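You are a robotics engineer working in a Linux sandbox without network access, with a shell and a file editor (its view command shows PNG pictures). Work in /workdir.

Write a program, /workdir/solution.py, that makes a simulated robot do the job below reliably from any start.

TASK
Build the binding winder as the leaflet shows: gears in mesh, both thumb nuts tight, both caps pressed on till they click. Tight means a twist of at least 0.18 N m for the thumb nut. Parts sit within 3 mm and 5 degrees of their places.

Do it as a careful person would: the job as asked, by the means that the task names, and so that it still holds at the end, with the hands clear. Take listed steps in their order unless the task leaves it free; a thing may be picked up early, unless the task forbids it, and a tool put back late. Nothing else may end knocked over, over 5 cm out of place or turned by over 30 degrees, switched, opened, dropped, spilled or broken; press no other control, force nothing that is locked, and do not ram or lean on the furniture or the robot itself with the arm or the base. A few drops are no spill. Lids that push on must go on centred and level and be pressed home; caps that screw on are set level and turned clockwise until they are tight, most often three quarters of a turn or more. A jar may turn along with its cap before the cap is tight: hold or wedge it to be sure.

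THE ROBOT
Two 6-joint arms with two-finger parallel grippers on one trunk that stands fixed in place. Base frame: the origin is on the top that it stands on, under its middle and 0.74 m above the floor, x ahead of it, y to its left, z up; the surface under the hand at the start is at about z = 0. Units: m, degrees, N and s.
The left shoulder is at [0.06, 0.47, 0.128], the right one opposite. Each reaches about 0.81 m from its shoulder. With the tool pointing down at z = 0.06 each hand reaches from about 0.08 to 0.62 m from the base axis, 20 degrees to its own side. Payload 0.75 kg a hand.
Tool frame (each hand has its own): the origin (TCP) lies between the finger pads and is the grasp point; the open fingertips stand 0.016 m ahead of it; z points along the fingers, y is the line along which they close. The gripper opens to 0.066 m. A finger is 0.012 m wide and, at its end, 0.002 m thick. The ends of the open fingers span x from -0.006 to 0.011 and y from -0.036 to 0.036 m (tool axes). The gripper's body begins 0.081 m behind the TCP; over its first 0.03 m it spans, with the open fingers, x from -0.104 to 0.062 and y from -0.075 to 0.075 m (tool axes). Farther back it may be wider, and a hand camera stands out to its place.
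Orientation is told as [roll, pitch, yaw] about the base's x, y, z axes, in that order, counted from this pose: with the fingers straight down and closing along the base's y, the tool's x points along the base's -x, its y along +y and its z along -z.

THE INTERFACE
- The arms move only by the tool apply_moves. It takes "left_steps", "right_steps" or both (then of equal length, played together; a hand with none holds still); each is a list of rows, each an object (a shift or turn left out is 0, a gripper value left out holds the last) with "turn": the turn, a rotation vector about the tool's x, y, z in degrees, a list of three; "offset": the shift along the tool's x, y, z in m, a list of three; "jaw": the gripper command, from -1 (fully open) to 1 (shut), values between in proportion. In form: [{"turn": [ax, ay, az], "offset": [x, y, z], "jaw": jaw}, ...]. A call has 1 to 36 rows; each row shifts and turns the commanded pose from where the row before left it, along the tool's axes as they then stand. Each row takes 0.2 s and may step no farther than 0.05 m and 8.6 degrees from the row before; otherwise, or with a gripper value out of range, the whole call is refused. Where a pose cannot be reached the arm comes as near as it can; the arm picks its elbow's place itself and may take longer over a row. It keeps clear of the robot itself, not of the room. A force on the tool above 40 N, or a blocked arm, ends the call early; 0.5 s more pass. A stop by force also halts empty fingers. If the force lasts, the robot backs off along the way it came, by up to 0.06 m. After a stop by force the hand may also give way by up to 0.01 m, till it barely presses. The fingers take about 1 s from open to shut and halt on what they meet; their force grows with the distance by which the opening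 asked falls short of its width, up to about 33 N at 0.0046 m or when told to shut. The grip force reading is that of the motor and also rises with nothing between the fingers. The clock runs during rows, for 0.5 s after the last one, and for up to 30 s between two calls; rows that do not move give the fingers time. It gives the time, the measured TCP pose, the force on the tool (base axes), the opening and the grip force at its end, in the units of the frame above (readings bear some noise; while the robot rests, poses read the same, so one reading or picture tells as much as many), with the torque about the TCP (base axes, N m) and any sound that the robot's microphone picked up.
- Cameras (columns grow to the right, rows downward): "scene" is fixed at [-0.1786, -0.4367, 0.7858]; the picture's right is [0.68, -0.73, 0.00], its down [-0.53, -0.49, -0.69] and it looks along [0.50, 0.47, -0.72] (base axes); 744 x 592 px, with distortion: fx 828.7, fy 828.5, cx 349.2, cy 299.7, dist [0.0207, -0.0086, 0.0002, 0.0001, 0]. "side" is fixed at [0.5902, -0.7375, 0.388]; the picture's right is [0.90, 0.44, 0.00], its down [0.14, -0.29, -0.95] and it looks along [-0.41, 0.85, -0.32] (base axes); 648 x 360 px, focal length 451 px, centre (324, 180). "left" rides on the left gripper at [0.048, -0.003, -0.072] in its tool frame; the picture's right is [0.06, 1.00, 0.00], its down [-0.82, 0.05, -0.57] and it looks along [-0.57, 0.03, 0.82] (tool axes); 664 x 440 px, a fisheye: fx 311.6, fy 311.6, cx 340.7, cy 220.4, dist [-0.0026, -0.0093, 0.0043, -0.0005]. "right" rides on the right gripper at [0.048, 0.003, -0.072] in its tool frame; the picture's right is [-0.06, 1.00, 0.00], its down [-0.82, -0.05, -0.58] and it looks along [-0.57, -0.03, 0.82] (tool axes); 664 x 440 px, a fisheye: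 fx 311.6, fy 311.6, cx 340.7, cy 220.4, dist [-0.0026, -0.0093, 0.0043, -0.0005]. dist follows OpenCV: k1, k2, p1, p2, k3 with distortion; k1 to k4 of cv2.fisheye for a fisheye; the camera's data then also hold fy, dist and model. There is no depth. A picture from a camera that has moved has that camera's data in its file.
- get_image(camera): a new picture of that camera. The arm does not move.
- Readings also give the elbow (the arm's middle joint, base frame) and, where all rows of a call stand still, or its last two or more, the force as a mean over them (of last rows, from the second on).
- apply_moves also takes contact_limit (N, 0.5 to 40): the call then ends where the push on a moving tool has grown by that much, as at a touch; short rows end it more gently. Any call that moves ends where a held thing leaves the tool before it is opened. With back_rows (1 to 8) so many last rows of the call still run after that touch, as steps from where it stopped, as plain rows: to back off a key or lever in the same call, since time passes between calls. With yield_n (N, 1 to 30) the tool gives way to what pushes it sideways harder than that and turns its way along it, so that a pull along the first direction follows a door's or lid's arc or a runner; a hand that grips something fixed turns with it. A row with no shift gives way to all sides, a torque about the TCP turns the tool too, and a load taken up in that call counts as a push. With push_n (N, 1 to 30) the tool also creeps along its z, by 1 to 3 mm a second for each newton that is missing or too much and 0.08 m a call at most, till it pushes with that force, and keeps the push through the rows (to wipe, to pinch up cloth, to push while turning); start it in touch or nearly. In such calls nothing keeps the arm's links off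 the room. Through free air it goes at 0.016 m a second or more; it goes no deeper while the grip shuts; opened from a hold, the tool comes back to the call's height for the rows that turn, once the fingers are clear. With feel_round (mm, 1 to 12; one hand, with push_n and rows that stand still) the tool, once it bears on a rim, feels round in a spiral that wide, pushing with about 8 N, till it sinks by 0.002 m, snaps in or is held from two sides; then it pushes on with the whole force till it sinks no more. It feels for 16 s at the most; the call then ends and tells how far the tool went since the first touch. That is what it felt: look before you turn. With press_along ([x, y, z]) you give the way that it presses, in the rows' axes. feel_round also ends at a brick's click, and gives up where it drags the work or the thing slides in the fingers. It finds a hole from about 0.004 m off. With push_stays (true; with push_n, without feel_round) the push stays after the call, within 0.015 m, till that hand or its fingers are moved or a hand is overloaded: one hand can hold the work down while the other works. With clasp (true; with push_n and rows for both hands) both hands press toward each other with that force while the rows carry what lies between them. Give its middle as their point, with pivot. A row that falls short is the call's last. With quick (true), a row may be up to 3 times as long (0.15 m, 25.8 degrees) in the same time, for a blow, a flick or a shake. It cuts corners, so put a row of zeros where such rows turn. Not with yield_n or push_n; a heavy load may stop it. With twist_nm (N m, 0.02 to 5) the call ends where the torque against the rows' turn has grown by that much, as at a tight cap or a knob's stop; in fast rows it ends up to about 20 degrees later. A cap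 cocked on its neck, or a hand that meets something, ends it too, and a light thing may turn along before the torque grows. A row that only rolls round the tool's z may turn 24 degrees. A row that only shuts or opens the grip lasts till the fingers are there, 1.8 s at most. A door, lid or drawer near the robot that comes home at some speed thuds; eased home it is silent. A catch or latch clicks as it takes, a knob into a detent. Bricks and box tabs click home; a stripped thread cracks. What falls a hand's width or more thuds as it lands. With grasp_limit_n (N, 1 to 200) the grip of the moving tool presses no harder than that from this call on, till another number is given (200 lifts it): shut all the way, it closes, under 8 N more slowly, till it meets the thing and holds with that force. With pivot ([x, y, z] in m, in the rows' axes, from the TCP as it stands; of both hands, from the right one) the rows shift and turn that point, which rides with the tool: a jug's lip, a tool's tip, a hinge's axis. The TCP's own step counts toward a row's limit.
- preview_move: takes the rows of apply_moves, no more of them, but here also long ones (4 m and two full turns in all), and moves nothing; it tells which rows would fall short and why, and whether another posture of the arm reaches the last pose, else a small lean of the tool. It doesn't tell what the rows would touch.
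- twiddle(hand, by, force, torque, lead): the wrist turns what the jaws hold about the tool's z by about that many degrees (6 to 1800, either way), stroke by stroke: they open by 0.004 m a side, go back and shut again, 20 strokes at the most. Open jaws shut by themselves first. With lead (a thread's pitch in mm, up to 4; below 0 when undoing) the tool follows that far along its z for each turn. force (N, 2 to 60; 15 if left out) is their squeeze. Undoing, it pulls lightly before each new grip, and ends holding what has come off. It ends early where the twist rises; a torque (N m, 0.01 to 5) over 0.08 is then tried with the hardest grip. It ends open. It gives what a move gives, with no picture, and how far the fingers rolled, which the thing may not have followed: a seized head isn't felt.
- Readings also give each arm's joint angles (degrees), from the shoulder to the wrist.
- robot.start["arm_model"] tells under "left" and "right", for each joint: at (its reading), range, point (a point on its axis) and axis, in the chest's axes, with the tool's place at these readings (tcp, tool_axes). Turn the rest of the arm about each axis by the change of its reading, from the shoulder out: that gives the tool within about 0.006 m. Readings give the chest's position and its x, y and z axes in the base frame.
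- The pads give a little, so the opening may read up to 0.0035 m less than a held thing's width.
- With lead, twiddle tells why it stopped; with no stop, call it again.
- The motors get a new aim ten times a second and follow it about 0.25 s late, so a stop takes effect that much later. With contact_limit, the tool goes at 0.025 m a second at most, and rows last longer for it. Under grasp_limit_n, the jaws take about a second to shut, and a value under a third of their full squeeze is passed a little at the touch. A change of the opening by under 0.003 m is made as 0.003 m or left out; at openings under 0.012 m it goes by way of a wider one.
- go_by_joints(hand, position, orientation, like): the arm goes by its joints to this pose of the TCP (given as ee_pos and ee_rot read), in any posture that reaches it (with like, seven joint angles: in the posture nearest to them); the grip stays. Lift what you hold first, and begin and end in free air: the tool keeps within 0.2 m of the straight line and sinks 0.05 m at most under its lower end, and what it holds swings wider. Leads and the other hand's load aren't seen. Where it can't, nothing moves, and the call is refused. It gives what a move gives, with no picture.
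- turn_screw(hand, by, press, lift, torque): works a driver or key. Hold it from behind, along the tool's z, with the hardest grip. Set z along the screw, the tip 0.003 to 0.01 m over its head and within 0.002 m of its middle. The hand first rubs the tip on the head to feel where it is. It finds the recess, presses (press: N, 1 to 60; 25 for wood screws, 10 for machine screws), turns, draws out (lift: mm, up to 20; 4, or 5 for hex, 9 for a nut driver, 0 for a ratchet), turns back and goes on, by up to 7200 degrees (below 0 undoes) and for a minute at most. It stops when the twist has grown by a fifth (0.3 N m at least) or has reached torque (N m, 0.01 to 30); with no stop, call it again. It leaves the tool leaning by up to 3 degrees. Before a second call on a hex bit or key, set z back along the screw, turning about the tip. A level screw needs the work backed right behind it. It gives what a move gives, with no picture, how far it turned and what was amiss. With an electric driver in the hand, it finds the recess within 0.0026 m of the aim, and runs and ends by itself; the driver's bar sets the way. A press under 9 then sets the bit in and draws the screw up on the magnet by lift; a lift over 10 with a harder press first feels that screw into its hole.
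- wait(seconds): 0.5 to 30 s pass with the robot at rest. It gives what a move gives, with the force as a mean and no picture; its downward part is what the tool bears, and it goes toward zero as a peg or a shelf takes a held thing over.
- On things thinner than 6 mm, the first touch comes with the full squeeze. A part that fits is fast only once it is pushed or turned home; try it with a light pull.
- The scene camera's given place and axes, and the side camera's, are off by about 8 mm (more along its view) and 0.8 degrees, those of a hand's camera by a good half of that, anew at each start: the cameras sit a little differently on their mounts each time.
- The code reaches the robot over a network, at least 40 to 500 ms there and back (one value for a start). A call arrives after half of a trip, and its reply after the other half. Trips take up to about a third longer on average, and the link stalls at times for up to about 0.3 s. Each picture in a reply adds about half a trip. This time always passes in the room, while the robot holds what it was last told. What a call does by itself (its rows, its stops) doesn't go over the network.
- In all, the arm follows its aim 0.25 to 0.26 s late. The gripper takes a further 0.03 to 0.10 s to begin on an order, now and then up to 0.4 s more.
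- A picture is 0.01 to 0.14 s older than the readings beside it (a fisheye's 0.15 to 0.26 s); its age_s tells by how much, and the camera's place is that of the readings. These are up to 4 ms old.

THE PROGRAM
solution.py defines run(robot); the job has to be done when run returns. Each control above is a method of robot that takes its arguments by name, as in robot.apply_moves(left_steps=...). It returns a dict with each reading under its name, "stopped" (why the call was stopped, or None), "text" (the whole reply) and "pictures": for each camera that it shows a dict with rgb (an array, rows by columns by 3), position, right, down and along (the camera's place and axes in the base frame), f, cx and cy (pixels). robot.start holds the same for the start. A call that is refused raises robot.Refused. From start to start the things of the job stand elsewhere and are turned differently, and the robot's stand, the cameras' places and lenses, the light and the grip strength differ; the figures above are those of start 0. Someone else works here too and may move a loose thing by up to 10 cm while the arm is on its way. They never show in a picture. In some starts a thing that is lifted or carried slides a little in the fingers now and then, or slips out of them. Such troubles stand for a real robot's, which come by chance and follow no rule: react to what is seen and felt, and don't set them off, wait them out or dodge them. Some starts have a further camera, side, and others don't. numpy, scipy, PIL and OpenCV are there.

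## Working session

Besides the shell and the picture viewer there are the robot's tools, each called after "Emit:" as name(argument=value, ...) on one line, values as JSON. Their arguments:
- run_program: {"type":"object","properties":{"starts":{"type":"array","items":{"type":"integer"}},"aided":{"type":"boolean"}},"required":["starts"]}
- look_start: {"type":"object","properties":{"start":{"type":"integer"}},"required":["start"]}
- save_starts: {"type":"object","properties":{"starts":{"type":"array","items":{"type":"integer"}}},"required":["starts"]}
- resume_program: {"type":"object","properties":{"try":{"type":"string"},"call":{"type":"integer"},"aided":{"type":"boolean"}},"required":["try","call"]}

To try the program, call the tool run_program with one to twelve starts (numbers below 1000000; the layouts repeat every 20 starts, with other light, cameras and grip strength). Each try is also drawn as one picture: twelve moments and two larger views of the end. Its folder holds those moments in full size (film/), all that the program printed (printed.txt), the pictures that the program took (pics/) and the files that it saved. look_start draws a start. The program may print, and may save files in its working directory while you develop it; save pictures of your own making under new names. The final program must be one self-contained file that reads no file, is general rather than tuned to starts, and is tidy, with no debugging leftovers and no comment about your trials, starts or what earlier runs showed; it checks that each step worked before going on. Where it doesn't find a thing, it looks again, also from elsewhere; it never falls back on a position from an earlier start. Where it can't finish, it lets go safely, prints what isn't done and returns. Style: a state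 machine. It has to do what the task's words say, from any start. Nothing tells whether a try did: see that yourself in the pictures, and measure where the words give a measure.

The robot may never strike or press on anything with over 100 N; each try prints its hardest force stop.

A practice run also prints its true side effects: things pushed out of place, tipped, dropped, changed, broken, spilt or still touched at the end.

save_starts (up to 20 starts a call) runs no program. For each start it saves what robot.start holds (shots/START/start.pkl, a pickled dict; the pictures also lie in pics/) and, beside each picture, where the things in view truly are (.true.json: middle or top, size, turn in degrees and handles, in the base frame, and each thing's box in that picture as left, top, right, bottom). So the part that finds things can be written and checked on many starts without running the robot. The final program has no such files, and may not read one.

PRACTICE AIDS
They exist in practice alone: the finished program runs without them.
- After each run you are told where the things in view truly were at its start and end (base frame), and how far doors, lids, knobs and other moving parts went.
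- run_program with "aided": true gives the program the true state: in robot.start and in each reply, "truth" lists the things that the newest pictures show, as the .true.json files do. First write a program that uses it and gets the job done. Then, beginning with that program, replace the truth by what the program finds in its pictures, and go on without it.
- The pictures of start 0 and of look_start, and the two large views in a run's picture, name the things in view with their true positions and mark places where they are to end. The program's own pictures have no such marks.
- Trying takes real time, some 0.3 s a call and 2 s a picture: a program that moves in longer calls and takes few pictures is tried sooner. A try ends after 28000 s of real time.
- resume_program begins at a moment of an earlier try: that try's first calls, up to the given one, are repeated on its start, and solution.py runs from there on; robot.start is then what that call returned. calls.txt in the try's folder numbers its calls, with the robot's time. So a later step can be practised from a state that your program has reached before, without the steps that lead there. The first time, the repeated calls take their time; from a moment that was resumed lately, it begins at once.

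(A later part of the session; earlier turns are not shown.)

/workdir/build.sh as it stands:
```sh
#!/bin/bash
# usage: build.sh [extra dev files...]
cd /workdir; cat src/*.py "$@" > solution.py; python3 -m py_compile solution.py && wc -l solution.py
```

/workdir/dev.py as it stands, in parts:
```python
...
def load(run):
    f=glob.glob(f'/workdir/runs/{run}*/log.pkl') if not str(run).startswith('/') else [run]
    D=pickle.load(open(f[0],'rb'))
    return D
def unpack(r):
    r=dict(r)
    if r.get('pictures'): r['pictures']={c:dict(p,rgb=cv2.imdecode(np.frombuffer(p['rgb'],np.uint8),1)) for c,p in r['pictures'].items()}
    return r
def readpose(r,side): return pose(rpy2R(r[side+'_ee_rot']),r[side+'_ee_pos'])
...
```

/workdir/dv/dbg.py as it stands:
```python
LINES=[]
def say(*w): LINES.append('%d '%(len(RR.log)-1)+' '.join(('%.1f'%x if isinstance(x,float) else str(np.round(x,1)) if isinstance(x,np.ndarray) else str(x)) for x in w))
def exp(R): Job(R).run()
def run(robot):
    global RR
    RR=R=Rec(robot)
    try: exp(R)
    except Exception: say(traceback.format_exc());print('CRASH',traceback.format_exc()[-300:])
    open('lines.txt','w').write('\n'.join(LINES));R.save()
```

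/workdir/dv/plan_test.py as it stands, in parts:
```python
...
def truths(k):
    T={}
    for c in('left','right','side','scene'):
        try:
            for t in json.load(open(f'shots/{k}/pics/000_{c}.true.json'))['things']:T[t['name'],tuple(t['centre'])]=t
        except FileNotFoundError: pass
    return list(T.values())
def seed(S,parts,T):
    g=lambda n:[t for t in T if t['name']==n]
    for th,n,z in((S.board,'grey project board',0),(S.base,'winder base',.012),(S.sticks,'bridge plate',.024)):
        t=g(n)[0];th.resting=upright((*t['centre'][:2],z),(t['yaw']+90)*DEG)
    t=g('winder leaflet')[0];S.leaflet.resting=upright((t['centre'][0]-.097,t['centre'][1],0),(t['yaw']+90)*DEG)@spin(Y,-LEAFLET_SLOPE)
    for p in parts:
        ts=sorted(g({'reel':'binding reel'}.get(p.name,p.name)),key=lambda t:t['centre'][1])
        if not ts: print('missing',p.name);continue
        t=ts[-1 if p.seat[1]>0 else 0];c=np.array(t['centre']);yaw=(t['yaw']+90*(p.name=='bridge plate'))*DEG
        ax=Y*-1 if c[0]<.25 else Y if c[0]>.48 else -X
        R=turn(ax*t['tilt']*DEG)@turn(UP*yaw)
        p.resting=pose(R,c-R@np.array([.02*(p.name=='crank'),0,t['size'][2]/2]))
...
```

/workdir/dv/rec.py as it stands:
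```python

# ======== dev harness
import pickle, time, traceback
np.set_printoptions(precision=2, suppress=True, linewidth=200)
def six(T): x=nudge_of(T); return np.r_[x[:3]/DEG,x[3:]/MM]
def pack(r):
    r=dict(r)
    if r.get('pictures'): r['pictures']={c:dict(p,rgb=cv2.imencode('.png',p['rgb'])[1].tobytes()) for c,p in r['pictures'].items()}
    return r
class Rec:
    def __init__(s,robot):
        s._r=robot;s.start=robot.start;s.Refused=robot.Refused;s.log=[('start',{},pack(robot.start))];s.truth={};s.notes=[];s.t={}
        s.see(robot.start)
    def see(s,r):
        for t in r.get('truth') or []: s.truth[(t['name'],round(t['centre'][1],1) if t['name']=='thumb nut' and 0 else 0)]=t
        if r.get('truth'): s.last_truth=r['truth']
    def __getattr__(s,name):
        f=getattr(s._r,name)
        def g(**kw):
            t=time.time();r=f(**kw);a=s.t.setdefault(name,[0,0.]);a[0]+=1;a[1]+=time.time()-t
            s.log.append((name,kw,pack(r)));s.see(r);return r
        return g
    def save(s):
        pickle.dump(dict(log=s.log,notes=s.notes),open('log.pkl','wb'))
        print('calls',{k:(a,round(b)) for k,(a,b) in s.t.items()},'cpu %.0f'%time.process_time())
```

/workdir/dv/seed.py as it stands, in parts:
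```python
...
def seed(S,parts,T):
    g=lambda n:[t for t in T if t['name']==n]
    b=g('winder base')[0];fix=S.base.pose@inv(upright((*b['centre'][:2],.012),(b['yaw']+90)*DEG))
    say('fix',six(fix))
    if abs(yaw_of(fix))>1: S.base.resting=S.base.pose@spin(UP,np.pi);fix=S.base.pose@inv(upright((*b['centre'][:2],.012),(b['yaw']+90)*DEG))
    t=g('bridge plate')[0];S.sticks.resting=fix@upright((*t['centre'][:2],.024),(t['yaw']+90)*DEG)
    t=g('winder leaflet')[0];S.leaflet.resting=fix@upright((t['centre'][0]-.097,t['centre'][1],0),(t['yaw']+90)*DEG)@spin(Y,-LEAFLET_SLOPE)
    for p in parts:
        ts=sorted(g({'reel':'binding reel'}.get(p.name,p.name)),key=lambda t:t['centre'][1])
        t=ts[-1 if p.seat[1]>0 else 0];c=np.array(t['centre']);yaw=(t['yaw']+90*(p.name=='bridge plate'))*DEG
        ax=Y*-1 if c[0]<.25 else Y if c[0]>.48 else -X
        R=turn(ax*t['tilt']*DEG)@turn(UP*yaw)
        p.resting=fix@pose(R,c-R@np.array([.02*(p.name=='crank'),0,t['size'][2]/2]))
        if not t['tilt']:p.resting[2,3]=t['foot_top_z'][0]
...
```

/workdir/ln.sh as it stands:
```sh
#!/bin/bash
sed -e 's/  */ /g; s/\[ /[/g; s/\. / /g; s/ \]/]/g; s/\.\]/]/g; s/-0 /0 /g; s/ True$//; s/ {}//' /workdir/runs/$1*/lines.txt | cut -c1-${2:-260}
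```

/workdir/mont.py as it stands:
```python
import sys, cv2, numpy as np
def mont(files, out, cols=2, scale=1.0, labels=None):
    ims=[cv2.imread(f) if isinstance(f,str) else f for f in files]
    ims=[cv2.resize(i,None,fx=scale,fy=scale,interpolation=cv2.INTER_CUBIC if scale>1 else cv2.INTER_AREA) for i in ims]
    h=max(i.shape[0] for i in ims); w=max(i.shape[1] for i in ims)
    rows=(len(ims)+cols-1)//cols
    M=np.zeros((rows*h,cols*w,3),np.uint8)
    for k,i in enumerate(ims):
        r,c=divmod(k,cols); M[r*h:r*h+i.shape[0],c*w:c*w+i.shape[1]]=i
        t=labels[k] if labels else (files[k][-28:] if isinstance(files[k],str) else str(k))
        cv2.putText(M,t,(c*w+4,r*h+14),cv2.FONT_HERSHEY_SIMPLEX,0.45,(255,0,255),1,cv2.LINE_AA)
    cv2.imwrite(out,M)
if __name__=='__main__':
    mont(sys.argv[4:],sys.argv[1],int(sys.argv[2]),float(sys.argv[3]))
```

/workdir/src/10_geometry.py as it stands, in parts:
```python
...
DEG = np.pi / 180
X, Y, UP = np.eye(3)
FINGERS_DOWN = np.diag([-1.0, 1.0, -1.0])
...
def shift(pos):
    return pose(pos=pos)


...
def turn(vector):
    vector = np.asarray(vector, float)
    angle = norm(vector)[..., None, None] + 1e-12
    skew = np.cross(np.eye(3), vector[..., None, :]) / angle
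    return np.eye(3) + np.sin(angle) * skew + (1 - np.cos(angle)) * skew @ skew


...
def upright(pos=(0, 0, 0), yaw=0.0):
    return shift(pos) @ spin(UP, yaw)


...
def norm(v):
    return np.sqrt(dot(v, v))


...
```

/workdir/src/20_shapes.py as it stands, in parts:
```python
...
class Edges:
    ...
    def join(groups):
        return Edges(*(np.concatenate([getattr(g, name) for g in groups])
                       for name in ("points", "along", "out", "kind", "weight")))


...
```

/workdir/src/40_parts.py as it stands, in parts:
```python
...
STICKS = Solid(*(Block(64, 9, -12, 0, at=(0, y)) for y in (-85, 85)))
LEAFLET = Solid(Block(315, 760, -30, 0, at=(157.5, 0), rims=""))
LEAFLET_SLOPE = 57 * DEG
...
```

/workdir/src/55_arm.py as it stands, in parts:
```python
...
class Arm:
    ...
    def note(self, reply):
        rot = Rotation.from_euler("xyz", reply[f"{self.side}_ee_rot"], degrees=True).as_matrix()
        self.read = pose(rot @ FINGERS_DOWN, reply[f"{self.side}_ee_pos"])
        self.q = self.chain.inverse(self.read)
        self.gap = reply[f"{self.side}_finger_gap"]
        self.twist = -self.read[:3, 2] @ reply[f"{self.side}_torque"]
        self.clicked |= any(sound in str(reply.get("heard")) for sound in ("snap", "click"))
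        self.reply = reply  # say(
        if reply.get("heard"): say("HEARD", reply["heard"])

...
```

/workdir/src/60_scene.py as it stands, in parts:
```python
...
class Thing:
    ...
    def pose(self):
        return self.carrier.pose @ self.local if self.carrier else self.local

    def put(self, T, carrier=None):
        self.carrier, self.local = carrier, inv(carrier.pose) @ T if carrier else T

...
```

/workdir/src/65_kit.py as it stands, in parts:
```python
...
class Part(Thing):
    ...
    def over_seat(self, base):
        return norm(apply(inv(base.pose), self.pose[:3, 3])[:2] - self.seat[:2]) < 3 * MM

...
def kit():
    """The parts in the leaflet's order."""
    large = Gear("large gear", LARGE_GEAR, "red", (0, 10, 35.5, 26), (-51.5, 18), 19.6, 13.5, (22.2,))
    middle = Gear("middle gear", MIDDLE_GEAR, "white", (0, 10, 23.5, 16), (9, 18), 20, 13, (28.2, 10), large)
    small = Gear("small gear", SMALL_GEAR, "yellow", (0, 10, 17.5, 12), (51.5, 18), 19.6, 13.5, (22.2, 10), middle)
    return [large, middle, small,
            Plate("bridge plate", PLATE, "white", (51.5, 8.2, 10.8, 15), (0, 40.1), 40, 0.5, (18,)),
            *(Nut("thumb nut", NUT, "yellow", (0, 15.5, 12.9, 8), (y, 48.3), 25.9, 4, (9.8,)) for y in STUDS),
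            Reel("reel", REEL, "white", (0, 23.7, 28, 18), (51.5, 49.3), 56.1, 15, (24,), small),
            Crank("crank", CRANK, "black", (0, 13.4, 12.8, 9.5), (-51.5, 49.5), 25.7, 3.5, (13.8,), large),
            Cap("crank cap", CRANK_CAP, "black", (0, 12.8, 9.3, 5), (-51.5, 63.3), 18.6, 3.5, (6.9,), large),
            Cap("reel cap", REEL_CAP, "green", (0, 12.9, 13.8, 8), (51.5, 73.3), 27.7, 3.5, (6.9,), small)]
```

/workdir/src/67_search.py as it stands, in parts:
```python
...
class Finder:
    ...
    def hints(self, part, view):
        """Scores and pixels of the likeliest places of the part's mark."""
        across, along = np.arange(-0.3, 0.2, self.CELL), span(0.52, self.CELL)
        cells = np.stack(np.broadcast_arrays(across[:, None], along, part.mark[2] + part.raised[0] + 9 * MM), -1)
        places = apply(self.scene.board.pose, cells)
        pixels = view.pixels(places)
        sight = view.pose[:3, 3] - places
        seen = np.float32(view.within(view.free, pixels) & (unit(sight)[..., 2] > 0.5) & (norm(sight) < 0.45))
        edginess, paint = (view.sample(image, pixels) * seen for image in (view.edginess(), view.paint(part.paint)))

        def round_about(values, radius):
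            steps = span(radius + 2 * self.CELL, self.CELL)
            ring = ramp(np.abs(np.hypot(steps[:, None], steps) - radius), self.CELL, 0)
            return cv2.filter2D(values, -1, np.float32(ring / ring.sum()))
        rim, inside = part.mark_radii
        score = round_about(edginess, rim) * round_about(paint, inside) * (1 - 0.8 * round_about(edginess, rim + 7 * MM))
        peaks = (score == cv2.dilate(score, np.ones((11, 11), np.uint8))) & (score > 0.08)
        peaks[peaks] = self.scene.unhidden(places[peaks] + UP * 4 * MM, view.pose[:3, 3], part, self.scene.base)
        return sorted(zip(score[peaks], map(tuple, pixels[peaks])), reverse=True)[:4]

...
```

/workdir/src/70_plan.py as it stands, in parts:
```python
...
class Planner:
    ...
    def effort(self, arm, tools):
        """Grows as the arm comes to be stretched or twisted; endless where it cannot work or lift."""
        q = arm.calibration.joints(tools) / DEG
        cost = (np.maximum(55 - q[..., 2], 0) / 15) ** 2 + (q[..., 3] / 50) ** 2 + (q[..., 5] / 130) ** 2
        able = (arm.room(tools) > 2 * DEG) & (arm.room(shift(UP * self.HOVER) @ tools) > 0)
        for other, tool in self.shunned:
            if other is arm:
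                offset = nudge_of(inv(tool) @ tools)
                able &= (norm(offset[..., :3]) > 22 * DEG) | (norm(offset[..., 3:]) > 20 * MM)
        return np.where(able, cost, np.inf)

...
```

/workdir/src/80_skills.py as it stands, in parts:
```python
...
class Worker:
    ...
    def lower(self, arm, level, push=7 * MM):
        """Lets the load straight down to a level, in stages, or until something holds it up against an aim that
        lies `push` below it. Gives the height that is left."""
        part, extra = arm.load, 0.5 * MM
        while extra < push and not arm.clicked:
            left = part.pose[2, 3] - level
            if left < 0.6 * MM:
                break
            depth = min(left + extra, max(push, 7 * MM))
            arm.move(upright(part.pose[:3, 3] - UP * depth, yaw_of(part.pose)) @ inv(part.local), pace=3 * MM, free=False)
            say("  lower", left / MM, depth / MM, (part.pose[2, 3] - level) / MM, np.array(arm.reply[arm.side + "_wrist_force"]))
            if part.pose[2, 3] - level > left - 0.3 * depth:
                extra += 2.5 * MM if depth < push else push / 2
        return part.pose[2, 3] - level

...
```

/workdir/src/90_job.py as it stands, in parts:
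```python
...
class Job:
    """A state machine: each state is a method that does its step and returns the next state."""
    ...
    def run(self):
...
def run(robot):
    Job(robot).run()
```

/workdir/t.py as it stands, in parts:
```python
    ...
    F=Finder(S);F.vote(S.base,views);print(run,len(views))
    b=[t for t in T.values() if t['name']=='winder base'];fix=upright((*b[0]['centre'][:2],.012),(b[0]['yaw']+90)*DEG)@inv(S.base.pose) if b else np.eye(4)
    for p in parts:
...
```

```bash
cd /workdir && cat > dv/mock.py <<'E'
from dev import *
import traceback
D=load('006');st=unpack(D['log'][0][2]);V=len(sys.argv)>2;OUT=[]
def say(*w):
    s=' '.join(('%.1f'%x if isinstance(x,float) else str(np.round(x,1)) if isinstance(x,np.ndarray) else str(x)) for x in w)
    if V:print(s)
    if w[0] in('left','right'):OUT.append('%s%.0f%s'%(w[0][0],w[3],'' if w[1] else '>'))
    if w[0] in('TROUBLE','  shunned:','no view'):OUT.append('['+s+']')
for _f in sorted(glob.glob('/workdir/src/[2-9]*.py')): exec(compile(open(_f).read(),_f,'exec'))
def truths(k):
    T={}
    for c in('left','right','side','scene'):
        try:
            for t in json.load(open(f'shots/{k}/pics/000_{c}.true.json'))['things']:T[t['name'],tuple(t['centre'])]=t
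        except FileNotFoundError: pass
    return list(T.values())
def truth_pose(p,T):
    ts=sorted([t for t in T if t['name']=={'reel':'binding reel'}.get(p.name,p.name)],key=lambda t:t['centre'][1])
    if not ts:return upright((.36,-.2,.012))
    t=ts[-1 if p.seat[1]>0 else 0];c=np.array(t['centre']);yaw=(t['yaw']+90*(p.name=='bridge plate'))*DEG
    if len(ts)==1 and p.name=='thumb nut' and p.seat[1]<0:c=np.array([.38,-.03,.02])
    ax=Y*-1 if c[0]<.25 and abs(c[1])<.4 else Y if c[0]>.48 else -X
    R=turn(ax*t['tilt']*DEG)@turn(UP*yaw)
    return pose(R,c-R@np.array([.02*(p.name=='crank'),0,t['size'][2]/2]))
class Mock:
    class Refused(Exception):pass
    start=st
    def __init__(s):s.C={h:readpose(st,h) for h in('left','right')};s.gap={h:.066 for h in s.C};s.clock=0;s.turns=0;s.calls=0
    def reply(s,**k):
        r=dict(stopped=None,clock=s.clock)
        for h,C in s.C.items():
            r[h+'_ee_pos']=C[:3,3];r[h+'_ee_rot']=Rotation.from_matrix(C[:3,:3]@FINGERS_DOWN).as_euler('xyz',degrees=True);r[h+'_finger_gap']=s.gap[h];r[h+'_torque']=[0,0,.35*(s.turns>2190)];r[h+'_wrist_force']=[0,0,0]
        return {**r,**k}
    def wait(s,seconds):return s.reply()
    def preview_move(s,**k):return {}
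    def apply_moves(s,twist_nm=None,**k):
        (h,rows),=k.items();h=h[:-6];assert len(rows)<=36;s.clock+=.2*len(rows)+.8;s.calls+=1
        for row in rows:
            t=np.array(row.get('turn',[0,0,0]));o=row.get('offset',[0,0,0]);assert norm(np.array(o,float))<.05 and (norm(t)<8.6 or not any(t[:2]) and abs(t[2])<24),row
            s.C[h]=s.C[h]@pose(turn(t*DEG),o)
            if 'jaw' in row:s.gap[h]=s.job.part.width-.001 if row['jaw']==1 else .033*(1-row['jaw'])
            if twist_nm:
                s.turns+=t[2]
                if s.turns>2190:return s.reply(stopped='torque')
        p=s.job.part
        if isinstance(p,Nut) and p.carrier in s.job.worker.arms:s.turns=0
        if isinstance(p,Cap) and p.carrier in s.job.worker.arms and p.over_seat(s.job.scene.base) and (s.C[h]@p.local)[2,3]<.012+p.seat[2]+.001:return s.reply(heard='snap')
        return s.reply()
class FV:oriented=True;pose=np.eye(4)
for k in eval(sys.argv[1]):
    T=truths(k);R=Mock();J=R.job=Job(R);S=J.scene;OUT.clear();t0=time.time()
    def look(a):
        R.clock+=.5;R.calls+=1
        for th,n,z in((S.board,'grey project board',0),(S.base,'winder base',.012)):
            t=[t for t in T if t['name']==n][0];th.put(upright((*t['centre'][:2],z),(t['yaw']+90)*DEG))
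        a.calibration.sightings.append(0);S.base_seen=True;return FV
    J.worker.look=look
    for a in J.worker.arms:a.find_mount=lambda p:1;a.calibration.rebase=lambda c:0;a.sag*=0;a.LEAD=a.LEAD*0
    F=J.finder;F.find=lambda p,v:p.put(truth_pose(p,T));F.vote=F.follow=F.follow_held=lambda *a:True;F.showing=lambda v,T:v
    def seated(p,v):
        if p.fastened:p.put(S.base.pose@shift(p.seat),S.base)
        return True
    F.follow_seated=seated
    try:J.run()
    except Exception:print(traceback.format_exc()[-900:])
    print(k,' '.join(OUT),'clock %.0f calls %d cpu %.0f'%(R.clock,R.calls,time.time()-t0),flush=True)
E
cp dv/mock.py t.py; timeout 500 python3 t.py "[0]" 2>&1 | tail -20
```

```text
The winder is built.
0 r0 l15 l0 l10 r0 l0 l0 r0 r0 l0 clock 670 calls 307 cpu 3
```

```bash
cd /workdir && timeout 570 python3 t.py "range(1,20)" 2>&1 | grep -v "is built" | cut -c1-420
```

```text
1 r15 l15 l0 l0 r0 l0 l0 r15 r15 l0 clock 683 calls 308 cpu 3
2 r0 l25 l15 l10 r0 l0 l0 r0 r0 l0 clock 674 calls 307 cpu 3
plan: found no way to bring the crank to its place
plan: found no way to bring the crank to its place
plan: found no way to bring the crank to its place
plan: found no way to bring the crank to its place
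plan: found no way to bring the crank to its place
plan: found no way to bring the crank to its place
plan: found no way to bring the crank to its place
plan: found no way to bring the crank to its place
plan: found no way to bring the crank to its place
Not done: crank, crank cap, reel cap
3 r0 l0 l0 l10 r0 l0 l0 [TROUBLE found no way to bring the crank to its place] [TROUBLE found no way to bring the crank to its place] [TROUBLE found no way to bring the crank to its place] [TROUBLE found no way to bring the crank to its place] [TROUBLE found no way to bring the crank to its place] [TROUBLE found no way to bring the crank to its place] [TROUBLE found no way to bring the crank to its place] [TROUBLE fo
4 l0 l15 l0 l10 l15 l0 l0 r0 r0 l0 clock 696 calls 308 cpu 3
5 r0 l0 l0 l10 r0 l0 l0 r0 r0 l0 clock 685 calls 309 cpu 3
6 r0 l0 l0 l10 r0 l0 l0 r0 r0 l0 clock 674 calls 308 cpu 3
7 r0 l15 l0 l10 r0 l0 l0 r0 r0 l0 clock 677 calls 307 cpu 3
8 r0 l15 l0 l10 r0 l0 l0 r0 l15 l0 clock 674 calls 307 cpu 3
9 r0 l0 l15 l10 r0 l0 l0 r0 l0 l0 clock 686 calls 309 cpu 3
10 l0 l0 l0 l0 r0 l0 l0 r15 r15 l0 clock 680 calls 309 cpu 3
11 r0 l15 l0 l10 r0 l0 l0 r0 r0 l0 clock 684 calls 309 cpu 3
12 l0 l15 l0 l10 r0 l0 l0 r0 r0 l0 clock 683 calls 308 cpu 3
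13 r0 l15 l0 l10 r0 l0 l0 r0 r0 l0 clock 669 calls 307 cpu 3
14 r0 l0 l0 l10 r0 l0 l0 r0 r0 l0 clock 686 calls 309 cpu 3
15 r0 l0 l0 l10 r15 l0 l0 r0 r0 l0 clock 691 calls 309 cpu 3
16 r0 l15 l0 l10 r0 l0 l0 r0 r0 l0 clock 671 calls 307 cpu 3
17 r0 l15 l0 l10 r0 l0 l0 r0 r0 l0 clock 683 calls 309 cpu 3
18 r0 l15 l0 l10 r0 l0 l0 r0 r0 l0 clock 675 calls 307 cpu 3
19 r0 l15 l0 l10 l15 l0 l0 r0 r0 l0 clock 679 calls 306 cpu 3
```

```bash
cd /workdir && cat > t2.py <<'E'
import json
for k in range(20):
    T={}
    for c in('left','right','side','scene'):
        try:
            for t in json.load(open(f'shots/{k}/pics/000_{c}.true.json'))['things']:T[t['name']]=t
        except FileNotFoundError: pass
    print(k,round((T['winder leaflet']['centre'][1]-T['grey project board']['centre'][1])*1000),round(T['winder leaflet']['centre'][0]*1000),T['winder leaflet']['yaw'],end=' | ')
    if k==3:c=T['crank']
print(c)
E
python3 t2.py; sed -i 's/Block(315, 760, -30/Block(315, 500, -30/' src/40_parts.py; python3 t.py "[3]" | tail -2 | cut -c1-200
```

```text
0 -17 629 -91.0 | 1 0 625 -90.0 | 2 0 625 -90.0 | 3 0 625 -90.0 | 4 6 623 -90.0 | 5 3 631 -90.0 | 6 -19 627 -89.0 | 7 0 625 -90.0 | 8 -18 625 -90.0 | 9 0 625 -90.0 | 10 11 628 -89.0 | 11 -5 629 -91.0 | 12 0 625 -90.0 | 13 -22 629 -89.0 | 14 0 625 -90.0 | 15 0 625 -90.0 | 16 -24 623 -90.0 | 17 0 625 -90.0 | 18 -38 630 -89.0 | 19 0 625 -90.0 | scene
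The winder is built.
3 r0 l0 l0 l10 r0 l0 l0 r25 r0 l0 clock 686 calls 308 cpu 3
```

View /workdir/shots/3/pics/000_scene.png

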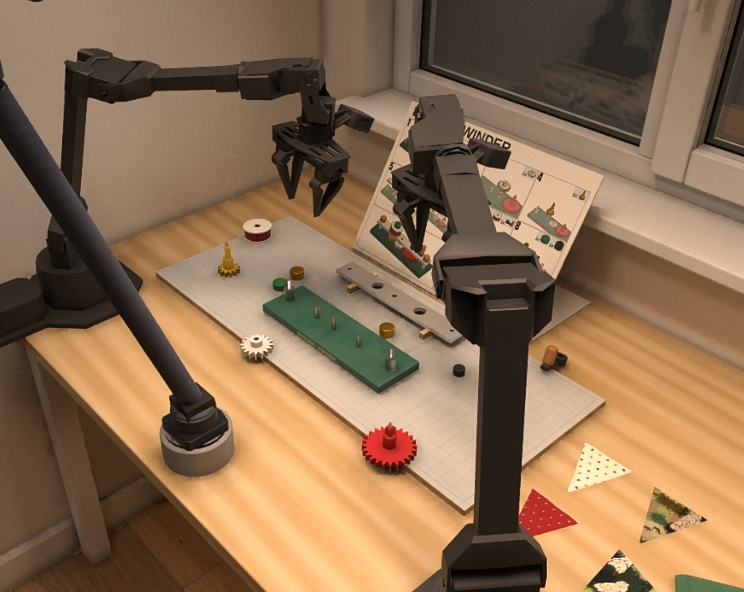

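```bash
cd /workdir && sed -i 's/np.arange(-0.3, 0.2, self.CELL)/np.arange(-0.3, 0.24, self.CELL)/' src/67_search.py && ./build.sh dv/rec.py dv/dbg.py
```

```text
2116 solution.py
```

Emit:
run_program(starts=[22,23,24,25,27,30], aided=true)

```text
start 22: the program ran to its end; ended at 1313 s after 807 calls; force stops 0; side effects: none; picture: runs/011_start22/film.png
truly, at the start (base frame, m): large gear middle [0.278, -0.224, 0.038], turned -80.0 degrees; small gear middle [0.21, 0.418, 0.043], turned 127.0 degrees; middle gear middle [0.171, 0.327, 0.018], turned 175.0 degrees; bridge plate middle [0.445, 0.05, 0.028], turned -90.0 degrees; crank middle [0.379, -0.31, 0.032], turned -147.0 degrees; binding reel middle [0.346, 0.314, 0.024], turned 21.0 degrees; thumb nut middle [0.396, 0.183, 0.02], turned 164.0 degrees; thumb nut middle [0.405, -0.145, 0.02], turned 167.0 degrees; crank cap middle [0.497, -0.136, 0.019], turned 1.0 degrees; reel cap middle [0.467, 0.264, 0.019], turned -105.0 degrees; winder base middle [0.305, 0.05, 0.041], turned -90.0 degrees; grey project board middle [0.35, 0.05, 0.012], turned -90.0 degrees; turned star flag middle [0.395, -0.394, 0.001], its own corners [[0.422, -0.432, 0.001], [0.42, -0.356, 0.001], [0.322, -0.394, 0.0], [0.322, -0.394, 0.0]], 100% lying open; turned holly flag middle [0.267, -0.396, 0.001], its own corners [[0.291, -0.435, 0.001], [0.294, -0.36, 0.001], [0.193, -0.393, 0.0], [0.193, -0.393, 0.0]], 100% lying open; winder leaflet middle [0.625, 0.05, 0.133], turned -90.0 degrees; turned deer flag middle [0.394, -0.505, 0.001], its own corners [[0.42, -0.543, 0.001], [0.42, -0.467, 0.001], [0.32, -0.505, 0.001], [0.32, -0.505, 0.001]], 100% lying open
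truly, at the end (base frame, m): large gear middle [0.3, -0.002, 0.056], turned -91.0 degrees; small gear middle [0.301, 0.102, 0.061], turned 90.0 degrees; middle gear middle [0.301, 0.059, 0.041], turned -158.0 degrees; bridge plate middle [0.3, 0.051, 0.056], turned -91.0 degrees; crank middle [0.299, -0.022, 0.081], turned -93.0 degrees; binding reel middle [0.301, 0.101, 0.073], turned 1.0 degrees; thumb nut middle [0.302, 0.175, 0.068], turned 128.0 degrees; thumb nut middle [0.299, -0.075, 0.068], turned 150.0 degrees; crank cap middle [0.3, -0.002, 0.082], turned 15.0 degrees; reel cap middle [0.301, 0.102, 0.092], turned -132.0 degrees; turned star flag middle [0.395, -0.394, 0.001], its own corners [[0.422, -0.432, 0.001], [0.42, -0.356, 0.001], [0.322, -0.394, 0.0], [0.322, -0.394, 0.0]], 100% lying open; turned holly flag middle [0.267, -0.396, 0.001], its own corners [[0.291, -0.435, 0.001], [0.294, -0.36, 0.001], [0.193, -0.393, 0.0], [0.193, -0.393, 0.0]], 100% lying open; turned deer flag middle [0.394, -0.505, 0.001], its own corners [[0.42, -0.543, 0.001], [0.42, -0.467, 0.001], [0.32, -0.505, 0.001], [0.32, -0.505, 0.001]], 100% lying open; turned forest flag middle [0.259, -0.521, 0.001], its own corners [[0.272, -0.565, 0.001], [0.295, -0.493, 0.001], [0.189, -0.5, 0.0], [0.189, -0.5, 0.0]], 100% lying open; winder base middle [0.301, 0.05, 0.041], turned -91.0 degrees; grey project board middle [0.35, 0.05, 0.012], turned -90.0 degrees
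mount: the right hand was stopped: stopped in row 9 (right hand): the held thing left the tool; the commanded pose is now the measured one
The winder is built.
calls {'apply_moves': (591, 2670), 'preview_move': (84, 51), 'get_image': (128, 223), 'wait': (4, 5)} cpu 49

start 23: the program ran to its end; ended at 366 s after 253 calls; force stops 0; side effects: none; picture: runs/011_start23/film.png
truly, at the start (base frame, m): large gear middle [0.193, -0.187, 0.038], turned 3.0 degrees; small gear middle [0.292, 0.338, 0.043], turned -115.0 degrees; middle gear middle [0.192, 0.119, 0.023], turned 151.0 degrees; bridge plate middle [0.445, 0.05, 0.028], turned -90.0 degrees; crank middle [0.523, -0.224, 0.029], turned -172.0 degrees; binding reel middle [0.41, 0.407, 0.024], turned 32.0 degrees; thumb nut middle [0.375, 0.241, 0.02], turned -16.0 degrees; thumb nut middle [0.377, 0.007, 0.02], turned -95.0 degrees; crank cap middle [0.39, -0.141, 0.019], turned -122.0 degrees; reel cap middle [0.331, 0.234, 0.019], turned -178.0 degrees; winder base middle [0.305, 0.05, 0.041], turned -90.0 degrees; grey project board middle [0.35, 0.05, 0.012], turned -90.0 degrees; winder leaflet middle [0.625, 0.05, 0.133], turned -90.0 degrees; turned holly flag middle [0.267, -0.396, 0.001], its own corners [[0.291, -0.435, 0.001], [0.294, -0.36, 0.001], [0.194, -0.393, 0.0], [0.194, -0.393, 0.0]], 100% lying open; turned star flag middle [0.395, -0.394, 0.001], its own corners [[0.422, -0.432, 0.001], [0.421, -0.356, 0.001], [0.322, -0.394, 0.0], [0.322, -0.394, 0.0]], 100% lying open; turned deer flag middle [0.394, -0.505, 0.001], its own corners [[0.42, -0.543, 0.001], [0.42, -0.467, 0.001], [0.32, -0.505, 0.001], [0.32, -0.505, 0.001]], 100% lying open
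truly, at the end (base frame, m): large gear middle [0.304, -0.159, 0.038], turned -2.0 degrees; small gear middle [0.292, 0.338, 0.043], turned -115.0 degrees; middle gear middle [0.192, 0.119, 0.023], turned 151.0 degrees; bridge plate middle [0.445, 0.05, 0.028], turned -90.0 degrees; crank middle [0.523, -0.224, 0.029], turned -172.0 degrees; binding reel middle [0.41, 0.407, 0.024], turned 32.0 degrees; thumb nut middle [0.375, 0.241, 0.02], turned -16.0 degrees; thumb nut middle [0.377, 0.007, 0.02], turned -95.0 degrees; crank cap middle [0.39, -0.141, 0.019], turned -122.0 degrees; reel cap middle [0.331, 0.234, 0.019], turned -178.0 degrees; turned star flag middle [0.395, -0.394, 0.001], its own corners [[0.422, -0.432, 0.001], [0.421, -0.356, 0.001], [0.322, -0.394, 0.0], [0.322, -0.394, 0.0]], 100% lying open; turned holly flag middle [0.267, -0.396, 0.001], its own corners [[0.291, -0.435, 0.001], [0.294, -0.36, 0.001], [0.194, -0.393, 0.0], [0.194, -0.393, 0.0]], 100% lying open; turned deer flag middle [0.394, -0.505, 0.001], its own corners [[0.42, -0.543, 0.001], [0.42, -0.467, 0.001], [0.32, -0.505, 0.001], [0.32, -0.505, 0.001]], 100% lying open; turned forest flag middle [0.259, -0.521, 0.001], its own corners [[0.272, -0.564, 0.001], [0.296, -0.493, 0.001], [0.189, -0.499, 0.0], [0.189, -0.499, 0.0]], 100% lying open; winder base middle [0.305, 0.05, 0.041], turned -90.0 degrees; grey project board middle [0.35, 0.05, 0.012], turned -90.0 degrees
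mount: the base is not where it was
mount: the base is not where it was
mount: the base is not where it was
mount: the base is not where it was
mount: the base is not where it was
mount: the base is not where it was
mount: the base is not where it was
mount: the base is not where it was
mount: the base is not where it was
Not done: large gear, middle gear, small gear, bridge plate, thumb nut, thumb nut, reel, crank, crank cap, reel cap
calls {'apply_moves': (132, 367), 'preview_move': (47, 26), 'get_image': (56, 95), 'wait': (18, 25)} cpu 21

start 24: the program ran to its end; ended at 560 s after 347 calls; force stops 0; side effects: none; picture: runs/011_start24/film.png
truly, at the start (base frame, m): large gear middle [0.175, -0.065, 0.035], turned -80.0 degrees; small gear middle [0.292, 0.45, 0.037], turned 20.0 degrees; middle gear middle [0.206, 0.407, 0.023], turned -91.0 degrees; bridge plate middle [0.445, 0.05, 0.028], turned -90.0 degrees; crank middle [0.374, -0.29, 0.032], turned -5.0 degrees; binding reel middle [0.42, 0.345, 0.024], turned -26.0 degrees; thumb nut middle [0.373, 0.231, 0.02], turned 144.0 degrees; thumb nut middle [0.381, 0.055, 0.02], turned -48.0 degrees; crank cap middle [0.442, -0.115, 0.019], turned 17.0 degrees; reel cap middle [0.456, 0.233, 0.019], turned 153.0 degrees; winder base middle [0.305, 0.05, 0.041], turned -90.0 degrees; grey project board middle [0.35, 0.05, 0.012], turned -90.0 degrees; winder leaflet middle [0.623, 0.056, 0.133], turned -90.0 degrees; turned holly flag middle [0.267, -0.396, 0.001], its own corners [[0.291, -0.435, 0.001], [0.294, -0.36, 0.001], [0.194, -0.393, 0.0], [0.194, -0.393, 0.0]], 100% lying open; turned star flag middle [0.395, -0.394, 0.001], its own corners [[0.422, -0.432, 0.001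], [0.421, -0.356, 0.001], [0.322, -0.394, 0.0], [0.322, -0.394, 0.0]], 100% lying open
truly, at the end (base frame, m): large gear middle [0.305, -0.002, 0.056], turned -180.0 degrees; small gear middle [0.305, 0.101, 0.061], turned 30.0 degrees; middle gear middle [0.305, 0.058, 0.041], turned -136.0 degrees; bridge plate middle [0.304, 0.051, 0.056], turned -90.0 degrees; crank middle [0.374, -0.29, 0.032], turned -5.0 degrees; binding reel middle [0.42, 0.345, 0.024], turned -26.0 degrees; thumb nut middle [0.373, 0.231, 0.02], turned 144.0 degrees; thumb nut middle [0.381, 0.055, 0.02], turned -48.0 degrees; crank cap middle [0.442, -0.115, 0.019], turned 17.0 degrees; reel cap middle [0.456, 0.233, 0.019], turned 153.0 degrees; turned star flag middle [0.395, -0.394, 0.001], its own corners [[0.422, -0.432, 0.001], [0.421, -0.356, 0.001], [0.322, -0.394, 0.0], [0.322, -0.394, 0.0]], 100% lying open; turned holly flag middle [0.267, -0.396, 0.001], its own corners [[0.291, -0.435, 0.001], [0.294, -0.36, 0.001], [0.194, -0.393, 0.0], [0.194, -0.393, 0.0]], 100% lying open; turned deer flag middle [0.394, -0.505, 0.001], its own corners [[0.42, -0.543, 0.001], [0.42, -0.467, 0.001], [0.32, -0.505, 0.001], [0.32, -0.505, 0.001]], 100% lying open; turned forest flag middle [0.259, -0.521, 0.001], its own corners [[0.272, -0.564, 0.001], [0.296, -0.493, 0.001], [0.189, -0.499, 0.0], [0.189, -0.499, 0.0]], 100% lying open; winder base middle [0.305, 0.05, 0.041], turned -90.0 degrees; grey project board middle [0.35, 0.05, 0.012], turned -90.0 degrees
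pick: the thumb nut is not where it was
pick: the thumb nut is not where it was
pick: the thumb nut is not where it was
pick: the thumb nut is not where it was
pick: the thumb nut is not where it was
pick: the thumb nut is not where it was
pick: the thumb nut is not where it was
pick: the thumb nut is not where it was
pick: the thumb nut is not where it was
Not done: thumb nut, thumb nut, reel, crank, crank cap, reel cap
calls {'apply_moves': (172, 639), 'preview_move': (86, 60), 'get_image': (71, 144), 'wait': (18, 33)} cpu 29

start 25: the program ran to its end; ended at 437 s after 233 calls; force stops 0; side effects: none; picture: runs/011_start25/film.png
truly, at the start (base frame, m): large gear middle [0.167, -0.115, 0.034], turned 6.0 degrees; small gear middle [0.158, 0.185, 0.031], turned -145.0 degrees; middle gear middle [0.164, 0.028, 0.017], turned -124.0 degrees; bridge plate middle [0.445, 0.05, 0.028], turned -90.0 degrees; crank middle [0.385, -0.242, 0.032], turned 139.0 degrees; binding reel middle [0.461, 0.399, 0.024], turned -159.0 degrees; thumb nut middle [0.368, 0.247, 0.02], turned 78.0 degrees; thumb nut middle [0.438, -0.134, 0.02], turned 50.0 degrees; crank cap middle [0.391, -0.15, 0.019], turned -123.0 degrees; reel cap middle [0.444, 0.251, 0.019], turned 7.0 degrees; winder base middle [0.305, 0.05, 0.041], turned -90.0 degrees; grey project board middle [0.35, 0.05, 0.012], turned -90.0 degrees; winder leaflet middle [0.631, 0.053, 0.133], turned -90.0 degrees; turned holly flag middle [0.267, -0.396, 0.001], its own corners [[0.291, -0.435, 0.001], [0.294, -0.36, 0.001], [0.194, -0.393, 0.0], [0.194, -0.393, 0.0]], 100% lying open; turned star flag middle [0.395, -0.394, 0.001], its own corners [[0.422, -0.432, 0.001], [0.421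, -0.356, 0.001], [0.322, -0.394, 0.0], [0.322, -0.394, 0.0]], 100% lying open; turned deer flag middle [0.394, -0.505, 0.001], its own corners [[0.42, -0.543, 0.001], [0.42, -0.467, 0.001], [0.32, -0.505, 0.001], [0.32, -0.505, 0.001]], 100% lying open
truly, at the end (base frame, m): large gear middle [0.167, -0.115, 0.034], turned 6.0 degrees; small gear middle [0.158, 0.185, 0.031], turned -145.0 degrees; middle gear middle [0.164, 0.028, 0.017], turned -124.0 degrees; bridge plate middle [0.445, 0.05, 0.028], turned -90.0 degrees; crank middle [0.385, -0.242, 0.032], turned 139.0 degrees; binding reel middle [0.461, 0.399, 0.024], turned -159.0 degrees; thumb nut middle [0.368, 0.247, 0.02], turned 78.0 degrees; thumb nut middle [0.438, -0.134, 0.02], turned 50.0 degrees; crank cap middle [0.391, -0.15, 0.019], turned -123.0 degrees; reel cap middle [0.444, 0.251, 0.019], turned 7.0 degrees; turned star flag middle [0.395, -0.394, 0.001], its own corners [[0.422, -0.432, 0.001], [0.421, -0.356, 0.001], [0.322, -0.394, 0.0], [0.322, -0.394, 0.0]], 100% lying open; turned holly flag middle [0.267, -0.396, 0.001], its own corners [[0.291, -0.435, 0.001], [0.294, -0.36, 0.001], [0.194, -0.393, 0.0], [0.194, -0.393, 0.0]], 100% lying open; turned deer flag middle [0.394, -0.505, 0.001], its own corners [[0.42, -0.543, 0.001], [0.42, -0.467, 0.001], [0.32, -0.505, 0.001], [0.32, -0.505, 0.001]], 100% lying open; turned forest flag middle [0.259, -0.521, 0.001], its own corners [[0.272, -0.564, 0.001], [0.296, -0.493, 0.001], [0.189, -0.499, 0.0], [0.189, -0.499, 0.0]], 100% lying open; winder base middle [0.305, 0.05, 0.041], turned -90.0 degrees; grey project board middle [0.35, 0.05, 0.012], turned -90.0 degrees
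pick: the right arm would meet the robot on that way
pick: the right arm would meet the robot on that way
pick: the right arm would meet the robot on that way
pick: the right arm would meet the robot on that way
pick: the right arm would meet the robot on that way
pick: the right arm would meet the robot on that way
pick: the right arm would meet the robot on that way
pick: the right arm would meet the robot on that way
pick: the right arm would meet the robot on that way
Not done: large gear, middle gear, small gear, bridge plate, thumb nut, thumb nut, reel, crank, crank cap, reel cap
calls {'apply_moves': (71, 276), 'preview_move': (88, 85), 'get_image': (56, 112), 'wait': (18, 21)} cpu 43

start 27: the program ran to its end; ended at 1060 s after 527 calls; force stops 0; side effects: none; picture: runs/011_start27/film.png
truly, at the start (base frame, m): large gear middle [0.247, -0.201, 0.038], turned -48.0 degrees; small gear middle [0.215, 0.125, 0.043], turned 144.0 degrees; middle gear middle [0.167, 0.285, 0.017], turned -22.0 degrees; bridge plate middle [0.445, 0.05, 0.028], turned -90.0 degrees; crank middle [0.349, -0.279, 0.032], turned -57.0 degrees; binding reel middle [0.369, 0.279, 0.024], turned 104.0 degrees; thumb nut middle [0.394, 0.002, 0.02], turned 174.0 degrees; thumb nut middle [0.471, -0.161, 0.02], turned -21.0 degrees; crank cap middle [0.408, -0.168, 0.019], turned -22.0 degrees; reel cap middle [0.386, 0.142, 0.019], turned 1.0 degrees; winder base middle [0.305, 0.05, 0.041], turned -90.0 degrees; grey project board middle [0.35, 0.05, 0.012], turned -90.0 degrees; winder leaflet middle [0.625, 0.05, 0.133], turned -90.0 degrees; turned holly flag middle [0.267, -0.396, 0.001], its own corners [[0.291, -0.435, 0.001], [0.294, -0.36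, 0.001], [0.194, -0.393, 0.0], [0.194, -0.393, 0.0]], 100% lying open; turned star flag middle [0.395, -0.394, 0.001], its own corners [[0.422, -0.432, 0.001], [0.421, -0.356, 0.001], [0.322, -0.394, 0.0], [0.322, -0.394, 0.0]], 100% lying open; turned deer flag middle [0.394, -0.505, 0.001], its own corners [[0.42, -0.543, 0.001], [0.42, -0.467, 0.001], [0.32, -0.505, 0.001], [0.32, -0.505, 0.001]], 100% lying open
truly, at the end (base frame, m): large gear middle [0.303, -0.003, 0.056], turned -1.0 degrees; small gear middle [0.305, 0.1, 0.061], turned 148.0 degrees; middle gear middle [0.304, 0.057, 0.041], turned -23.0 degrees; bridge plate middle [0.304, 0.049, 0.056], turned -91.0 degrees; crank middle [0.349, -0.279, 0.032], turned -57.0 degrees; binding reel middle [0.369, 0.279, 0.024], turned 104.0 degrees; thumb nut middle [0.327, 0.219, 0.025], turned 121.0 degrees; thumb nut middle [0.302, -0.076, 0.068], turned -8.0 degrees; crank cap middle [0.408, -0.168, 0.019], turned -22.0 degrees; reel cap middle [0.386, 0.142, 0.019], turned 1.0 degrees; turned star flag middle [0.395, -0.394, 0.001], its own corners [[0.422, -0.432, 0.001], [0.421, -0.356, 0.001], [0.322, -0.394, 0.0], [0.322, -0.394, 0.0]], 100% lying open; turned holly flag middle [0.267, -0.396, 0.001], its own corners [[0.291, -0.435, 0.001], [0.294, -0.36, 0.001], [0.194, -0.393, 0.0], [0.194, -0.393, 0.0]], 100% lying open; turned deer flag middle [0.394, -0.505, 0.001], its own corners [[0.42, -0.543, 0.001], [0.42, -0.467, 0.001], [0.32, -0.505, 0.001], [0.32, -0.505, 0.001]], 100% lying open; turned forest flag middle [0.259, -0.521, 0.001], its own corners [[0.272, -0.564, 0.001], [0.296, -0.493, 0.001], [0.189, -0.499, 0.0], [0.189, -0.499, 0.0]], 100% lying open; grey project board middle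 [0.35, 0.05, 0.012], turned -90.0 degrees; winder base middle [0.304, 0.049, 0.041], turned -91.0 degrees
fasten: the fingers did not get the thumb nut
pick: the thumb nut is not where it was
pick: the thumb nut is not where it was
pick: the thumb nut is not where it was
pick: the thumb nut is not where it was
pick: the thumb nut is not where it was
pick: the thumb nut is not where it was
pick: the thumb nut is not where it was
Not done: thumb nut, reel, crank, crank cap, reel cap
calls {'apply_moves': (335, 1515), 'preview_move': (84, 82), 'get_image': (92, 191), 'wait': (16, 26)} cpu 42

start 30: the program ran to its end; ended at 1540 s after 801 calls; force stops 0; side effects: none; picture: runs/011_start30/film.png
truly, at the start (base frame, m): large gear middle [0.158, 0.079, 0.033], turned -8.0 degrees; small gear middle [0.222, -0.045, 0.043], turned -165.0 degrees; middle gear middle [0.275, 0.299, 0.023], turned 73.0 degrees; bridge plate middle [0.445, 0.1, 0.028], turned -90.0 degrees; crank middle [0.404, -0.26, 0.032], turned -1.0 degrees; binding reel middle [0.432, 0.358, 0.024], turned 101.0 degrees; thumb nut middle [0.336, 0.324, 0.02], turned -17.0 degrees; thumb nut middle [0.381, -0.026, 0.02], turned 0.0 degrees; crank cap middle [0.499, -0.021, 0.019], turned 155.0 degrees; reel cap middle [0.455, 0.273, 0.019], turned -171.0 degrees; winder base middle [0.305, 0.1, 0.041], turned -90.0 degrees; grey project board middle [0.35, 0.1, 0.012], turned -90.0 degrees; turned star flag middle [0.395, -0.344, 0.001], its own corners [[0.422, -0.382, 0.001], [0.421, -0.306, 0.001], [0.322, -0.344, 0.0], [0.322, -0.344, 0.0]], 100% lying open; turned holly flag middle [0.267, -0.346, 0.001], its own corners [[0.291, -0.385, 0.001], [0.294, -0.31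, 0.001], [0.193, -0.343, 0.0], [0.193, -0.343, 0.0]], 100% lying open; winder leaflet middle [0.628, 0.111, 0.133], turned -89.0 degrees; turned deer flag middle [0.394, -0.455, 0.001], its own corners [[0.42, -0.493, 0.001], [0.42, -0.417, 0.001], [0.32, -0.455, 0.001], [0.32, -0.455, 0.001]], 100% lying open
truly, at the end (base frame, m): large gear middle [0.295, 0.044, 0.056], turned 87.0 degrees; small gear middle [0.301, 0.147, 0.061], turned -151.0 degrees; middle gear middle [0.298, 0.104, 0.041], turned 63.0 degrees; bridge plate middle [0.298, 0.096, 0.056], turned -94.0 degrees; crank middle [0.404, -0.26, 0.032], turned -1.0 degrees; binding reel middle [0.432, 0.358, 0.024], turned 101.0 degrees; thumb nut middle [0.336, 0.324, 0.02], turned -17.0 degrees; thumb nut middle [0.29, -0.029, 0.068], turned 11.0 degrees; crank cap middle [0.499, -0.021, 0.019], turned 155.0 degrees; reel cap middle [0.455, 0.273, 0.019], turned -171.0 degrees; turned star flag middle [0.395, -0.344, 0.001], its own corners [[0.422, -0.382, 0.001], [0.421, -0.306, 0.001], [0.322, -0.344, 0.0], [0.322, -0.344, 0.0]], 100% lying open; turned deer flag middle [0.394, -0.455, 0.001], its own corners [[0.42, -0.493, 0.001], [0.42, -0.417, 0.001], [0.32, -0.455, 0.001], [0.32, -0.455, 0.001]], 100% lying open; turned holly flag middle [0.267, -0.346, 0.001], its own corners [[0.291, -0.385, 0.001], [0.294, -0.31, 0.001], [0.193, -0.343, 0.0], [0.193, -0.343, 0.0]], 100% lying open; turned forest flag middle [0.259, -0.471, 0.001], its own corners [[0.272, -0.514, 0.001], [0.296, -0.443, 0.001], [0.189, -0.449, 0.0], [0.189, -0.449, 0.0]], 100% lying open; grey project board middle [0.35, 0.1, 0.012], turned -90.0 degrees; winder base middle [0.298, 0.096, 0.041], turned -93.0 degrees
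survey: the board and the base were not seen well enough
check: the thumb nut is not on its pin
plan: found no way to bring the thumb nut to its place
plan: found no way to bring the thumb nut to its place
search: the thumb nut was not found
search: the thumb nut was not found
plan: found no way to bring the thumb nut to its place
plan: found no way to bring the thumb nut to its place
plan: found no way to bring the thumb nut to its place
Not done: thumb nut, thumb nut, reel, crank, crank cap, reel cap
calls {'apply_moves': (436, 1831), 'preview_move': (169, 90), 'get_image': (178, 313), 'wait': (18, 28)} cpu 123
```

```bash
cd /workdir; ./ln.sh 011_start23 130 | grep -v candidate | sed -n 1,45p; echo ......; ./ln.sh 011_start24 130 | grep -v candidate | grep -A22 -m1 "pick thumb"; echo .....; ./ln.sh 011_start25 130 | grep -v "candidate\|vote" | sed -n 1,22p
```

```text
0 == survey None 0.0
32 vote base [11.1 0.3]
32 vote large gear [6.5 3.9 2.6 2.2 2.6 3.6]
32 vote small gear [4.2 2.7 8.3]
32 vote bridge plate [14.7 0.1]
32 == choose None 41.9
32 == plan large gear 41.9
32 right True lean 0.0 at [198.7 -187 12] 0.0 yaw 63.2 60.8
34 == pick large gear 41.9
37 follow 0.90 1.0 269 [0 0 0 0.3 0 -0.3]
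39 follow 0.84 1.0 230 [-0.1 0 0 0 0 0.1]
47 grip 19.0
49 held 0.91 0.86 p1.0 [0.4 -0.3 0] [0.5 0.1 0.9]
49 vote large gear [7.4 2.5 2.1 1.5 2.4 2.7]
49 == mount large gear 72.4
52 held 0.89 0.83 p1.0 [0 0.1 0] [0 0 0.1]
54 held 0.91 0.85 p1.0 [0 0 0] [0 0 -0]
54 TROUBLE the base is not where it was
54 == recover large gear 81.3
57 == mount large gear 85.6
60 held 0.90 0.84 p1.0 [0 0.1 0] [0 0 0]
62 held 0.88 0.82 p1.0 [0 0 0] [0 0 0]
62 TROUBLE the base is not where it was
62 == recover large gear 89.4
65 == put_aside large gear 93.6
68 held 0.91 0.87 p1.0 [-0.1 0.2 0.1] [0 0 0.2]
69 lower 27.4 7.0 22.0 [2.4 1 3.2]
70 lower 22.0 7.0 16.0 [0.9 0.8 2.4]
71 lower 16.0 7.0 10.4 [1 0.4 2.9]
72 lower 10.4 7.0 5.1 [1.5 0.6 1.9]
73 lower 5.1 5.6 0.7 [0 -0.2 5.1]
74 lower 0.7 1.2 0.7 [-0.6 -0.2 6.4]
75 lower 0.7 3.7 0.5 [1.1 -0.2 13.1]
77 == search large gear 112.8
80 vote large gear [3.4 2 3 5 9.2 5]
84 vote large gear [4.8 2.7 4.4 6.8 10.5 6.9]
84 == resume large gear 126.6
84 == plan large gear 126.6
84 right True lean 0.0 at [308.5 -161.2 12] 0.0 yaw 29.6 60.6
87 == pick large gear 132.0
90 follow 0.86 1.0 276 [0 0 0.1 0.3 0.2 -0.3]
92 follow 0.89 1.0 227 [0.1 0.1 0 -0.1 -0.1 0.1]
96 grip 18.7
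98 held 0.90 0.84 p1.0 [0 0.2 0.4] [0.3 0.1 0.1]
98 vote large gear [6.3 2 2.1 1.9 1.4 2.3]
......
202 == pick thumb nut 327.9
205 follow 0.87 0.6 70 [0 0 0.1 -0.3 0.1 -0.1]
207 follow 0.79 0.1 70 [0 -0.1 0 -0.1 0 0.4]
207 TROUBLE the thumb nut is not where it was
207 == recover thumb nut 340.1
210 == search thumb nut 344.2
213 base 0.74 575 [0.1 0.2 -0.6]
216 base 0.78 477 [0.2 -0.4 -0.2] False
220 base 0.77 647 [-0.1 0 0.5]
224 base 0.98 42 [-0.2 -1.1 0.5]
224 == resume thumb nut 374.4
224 == plan thumb nut 374.4
224 left True lean 15.0 at [385.4 52.4 12] 0.0 yaw -0.0 -75.0
226 == pick thumb nut 374.4
229 base 0.94 94 [0 1.5 -0.2]
229 follow 0.93 0.6 70 [0 0 0.1 -0.2 0.1 -0.1]
231 follow 0.80 0.0 70 [0 -0.1 0.1 -0.2 0.1 0.5]
231 TROUBLE the thumb nut is not where it was
231 == recover thumb nut 383.9
234 == search thumb nut 387.9
237 base 0.76 575 [0.3 0 -0.6]
240 base 0.98 46 [-0.3 -1.2 0.9]
240 == resume thumb nut 398.2
.....
0 == survey None 0.0
32 == choose None 54.9
32 == search middle gear 54.9
46 base 1.00 51 [0 -0.6 -0.5]
50 base 0.96 217 [-0.1 0.3 0.4]
53 base 1.00 48 [0.1 -0.4 0.4]
57 base 0.00 0 [0 0 0]
57 == resume middle gear 122.5
57 == choose middle gear 122.5
57 == plan large gear 122.5
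57 right True lean 0.0 at [178.1 -116.9 8.5] 12.2 yaw 80.1 74.4
58 right True lean 0.0 at [178.1 -116.9 8.5] 12.2 yaw 50.1 44.4
59 right True lean 0.0 at [178.1 -116.9 8.5] 12.2 yaw 110.1 104.4
60 right True lean 0.0 at [178.1 -116.9 8.5] 12.2 yaw 140.1 44.4
61 right True lean 0.0 at [178.1 -116.9 8.5] 12.2 yaw 170.1 74.4
62 right True lean 0.0 at [178.1 -116.9 8.5] 12.2 yaw 20.1 104.4
64 == pick large gear 122.5
65 TROUBLE the right arm would meet the robot on that way
65 == recover large gear 122.5
67 == search large gear 130.5
70 base 0.83 295 [0.1 0.6 -0.5]
81 base 1.00 50 [0 -0.5 -0.5]
```

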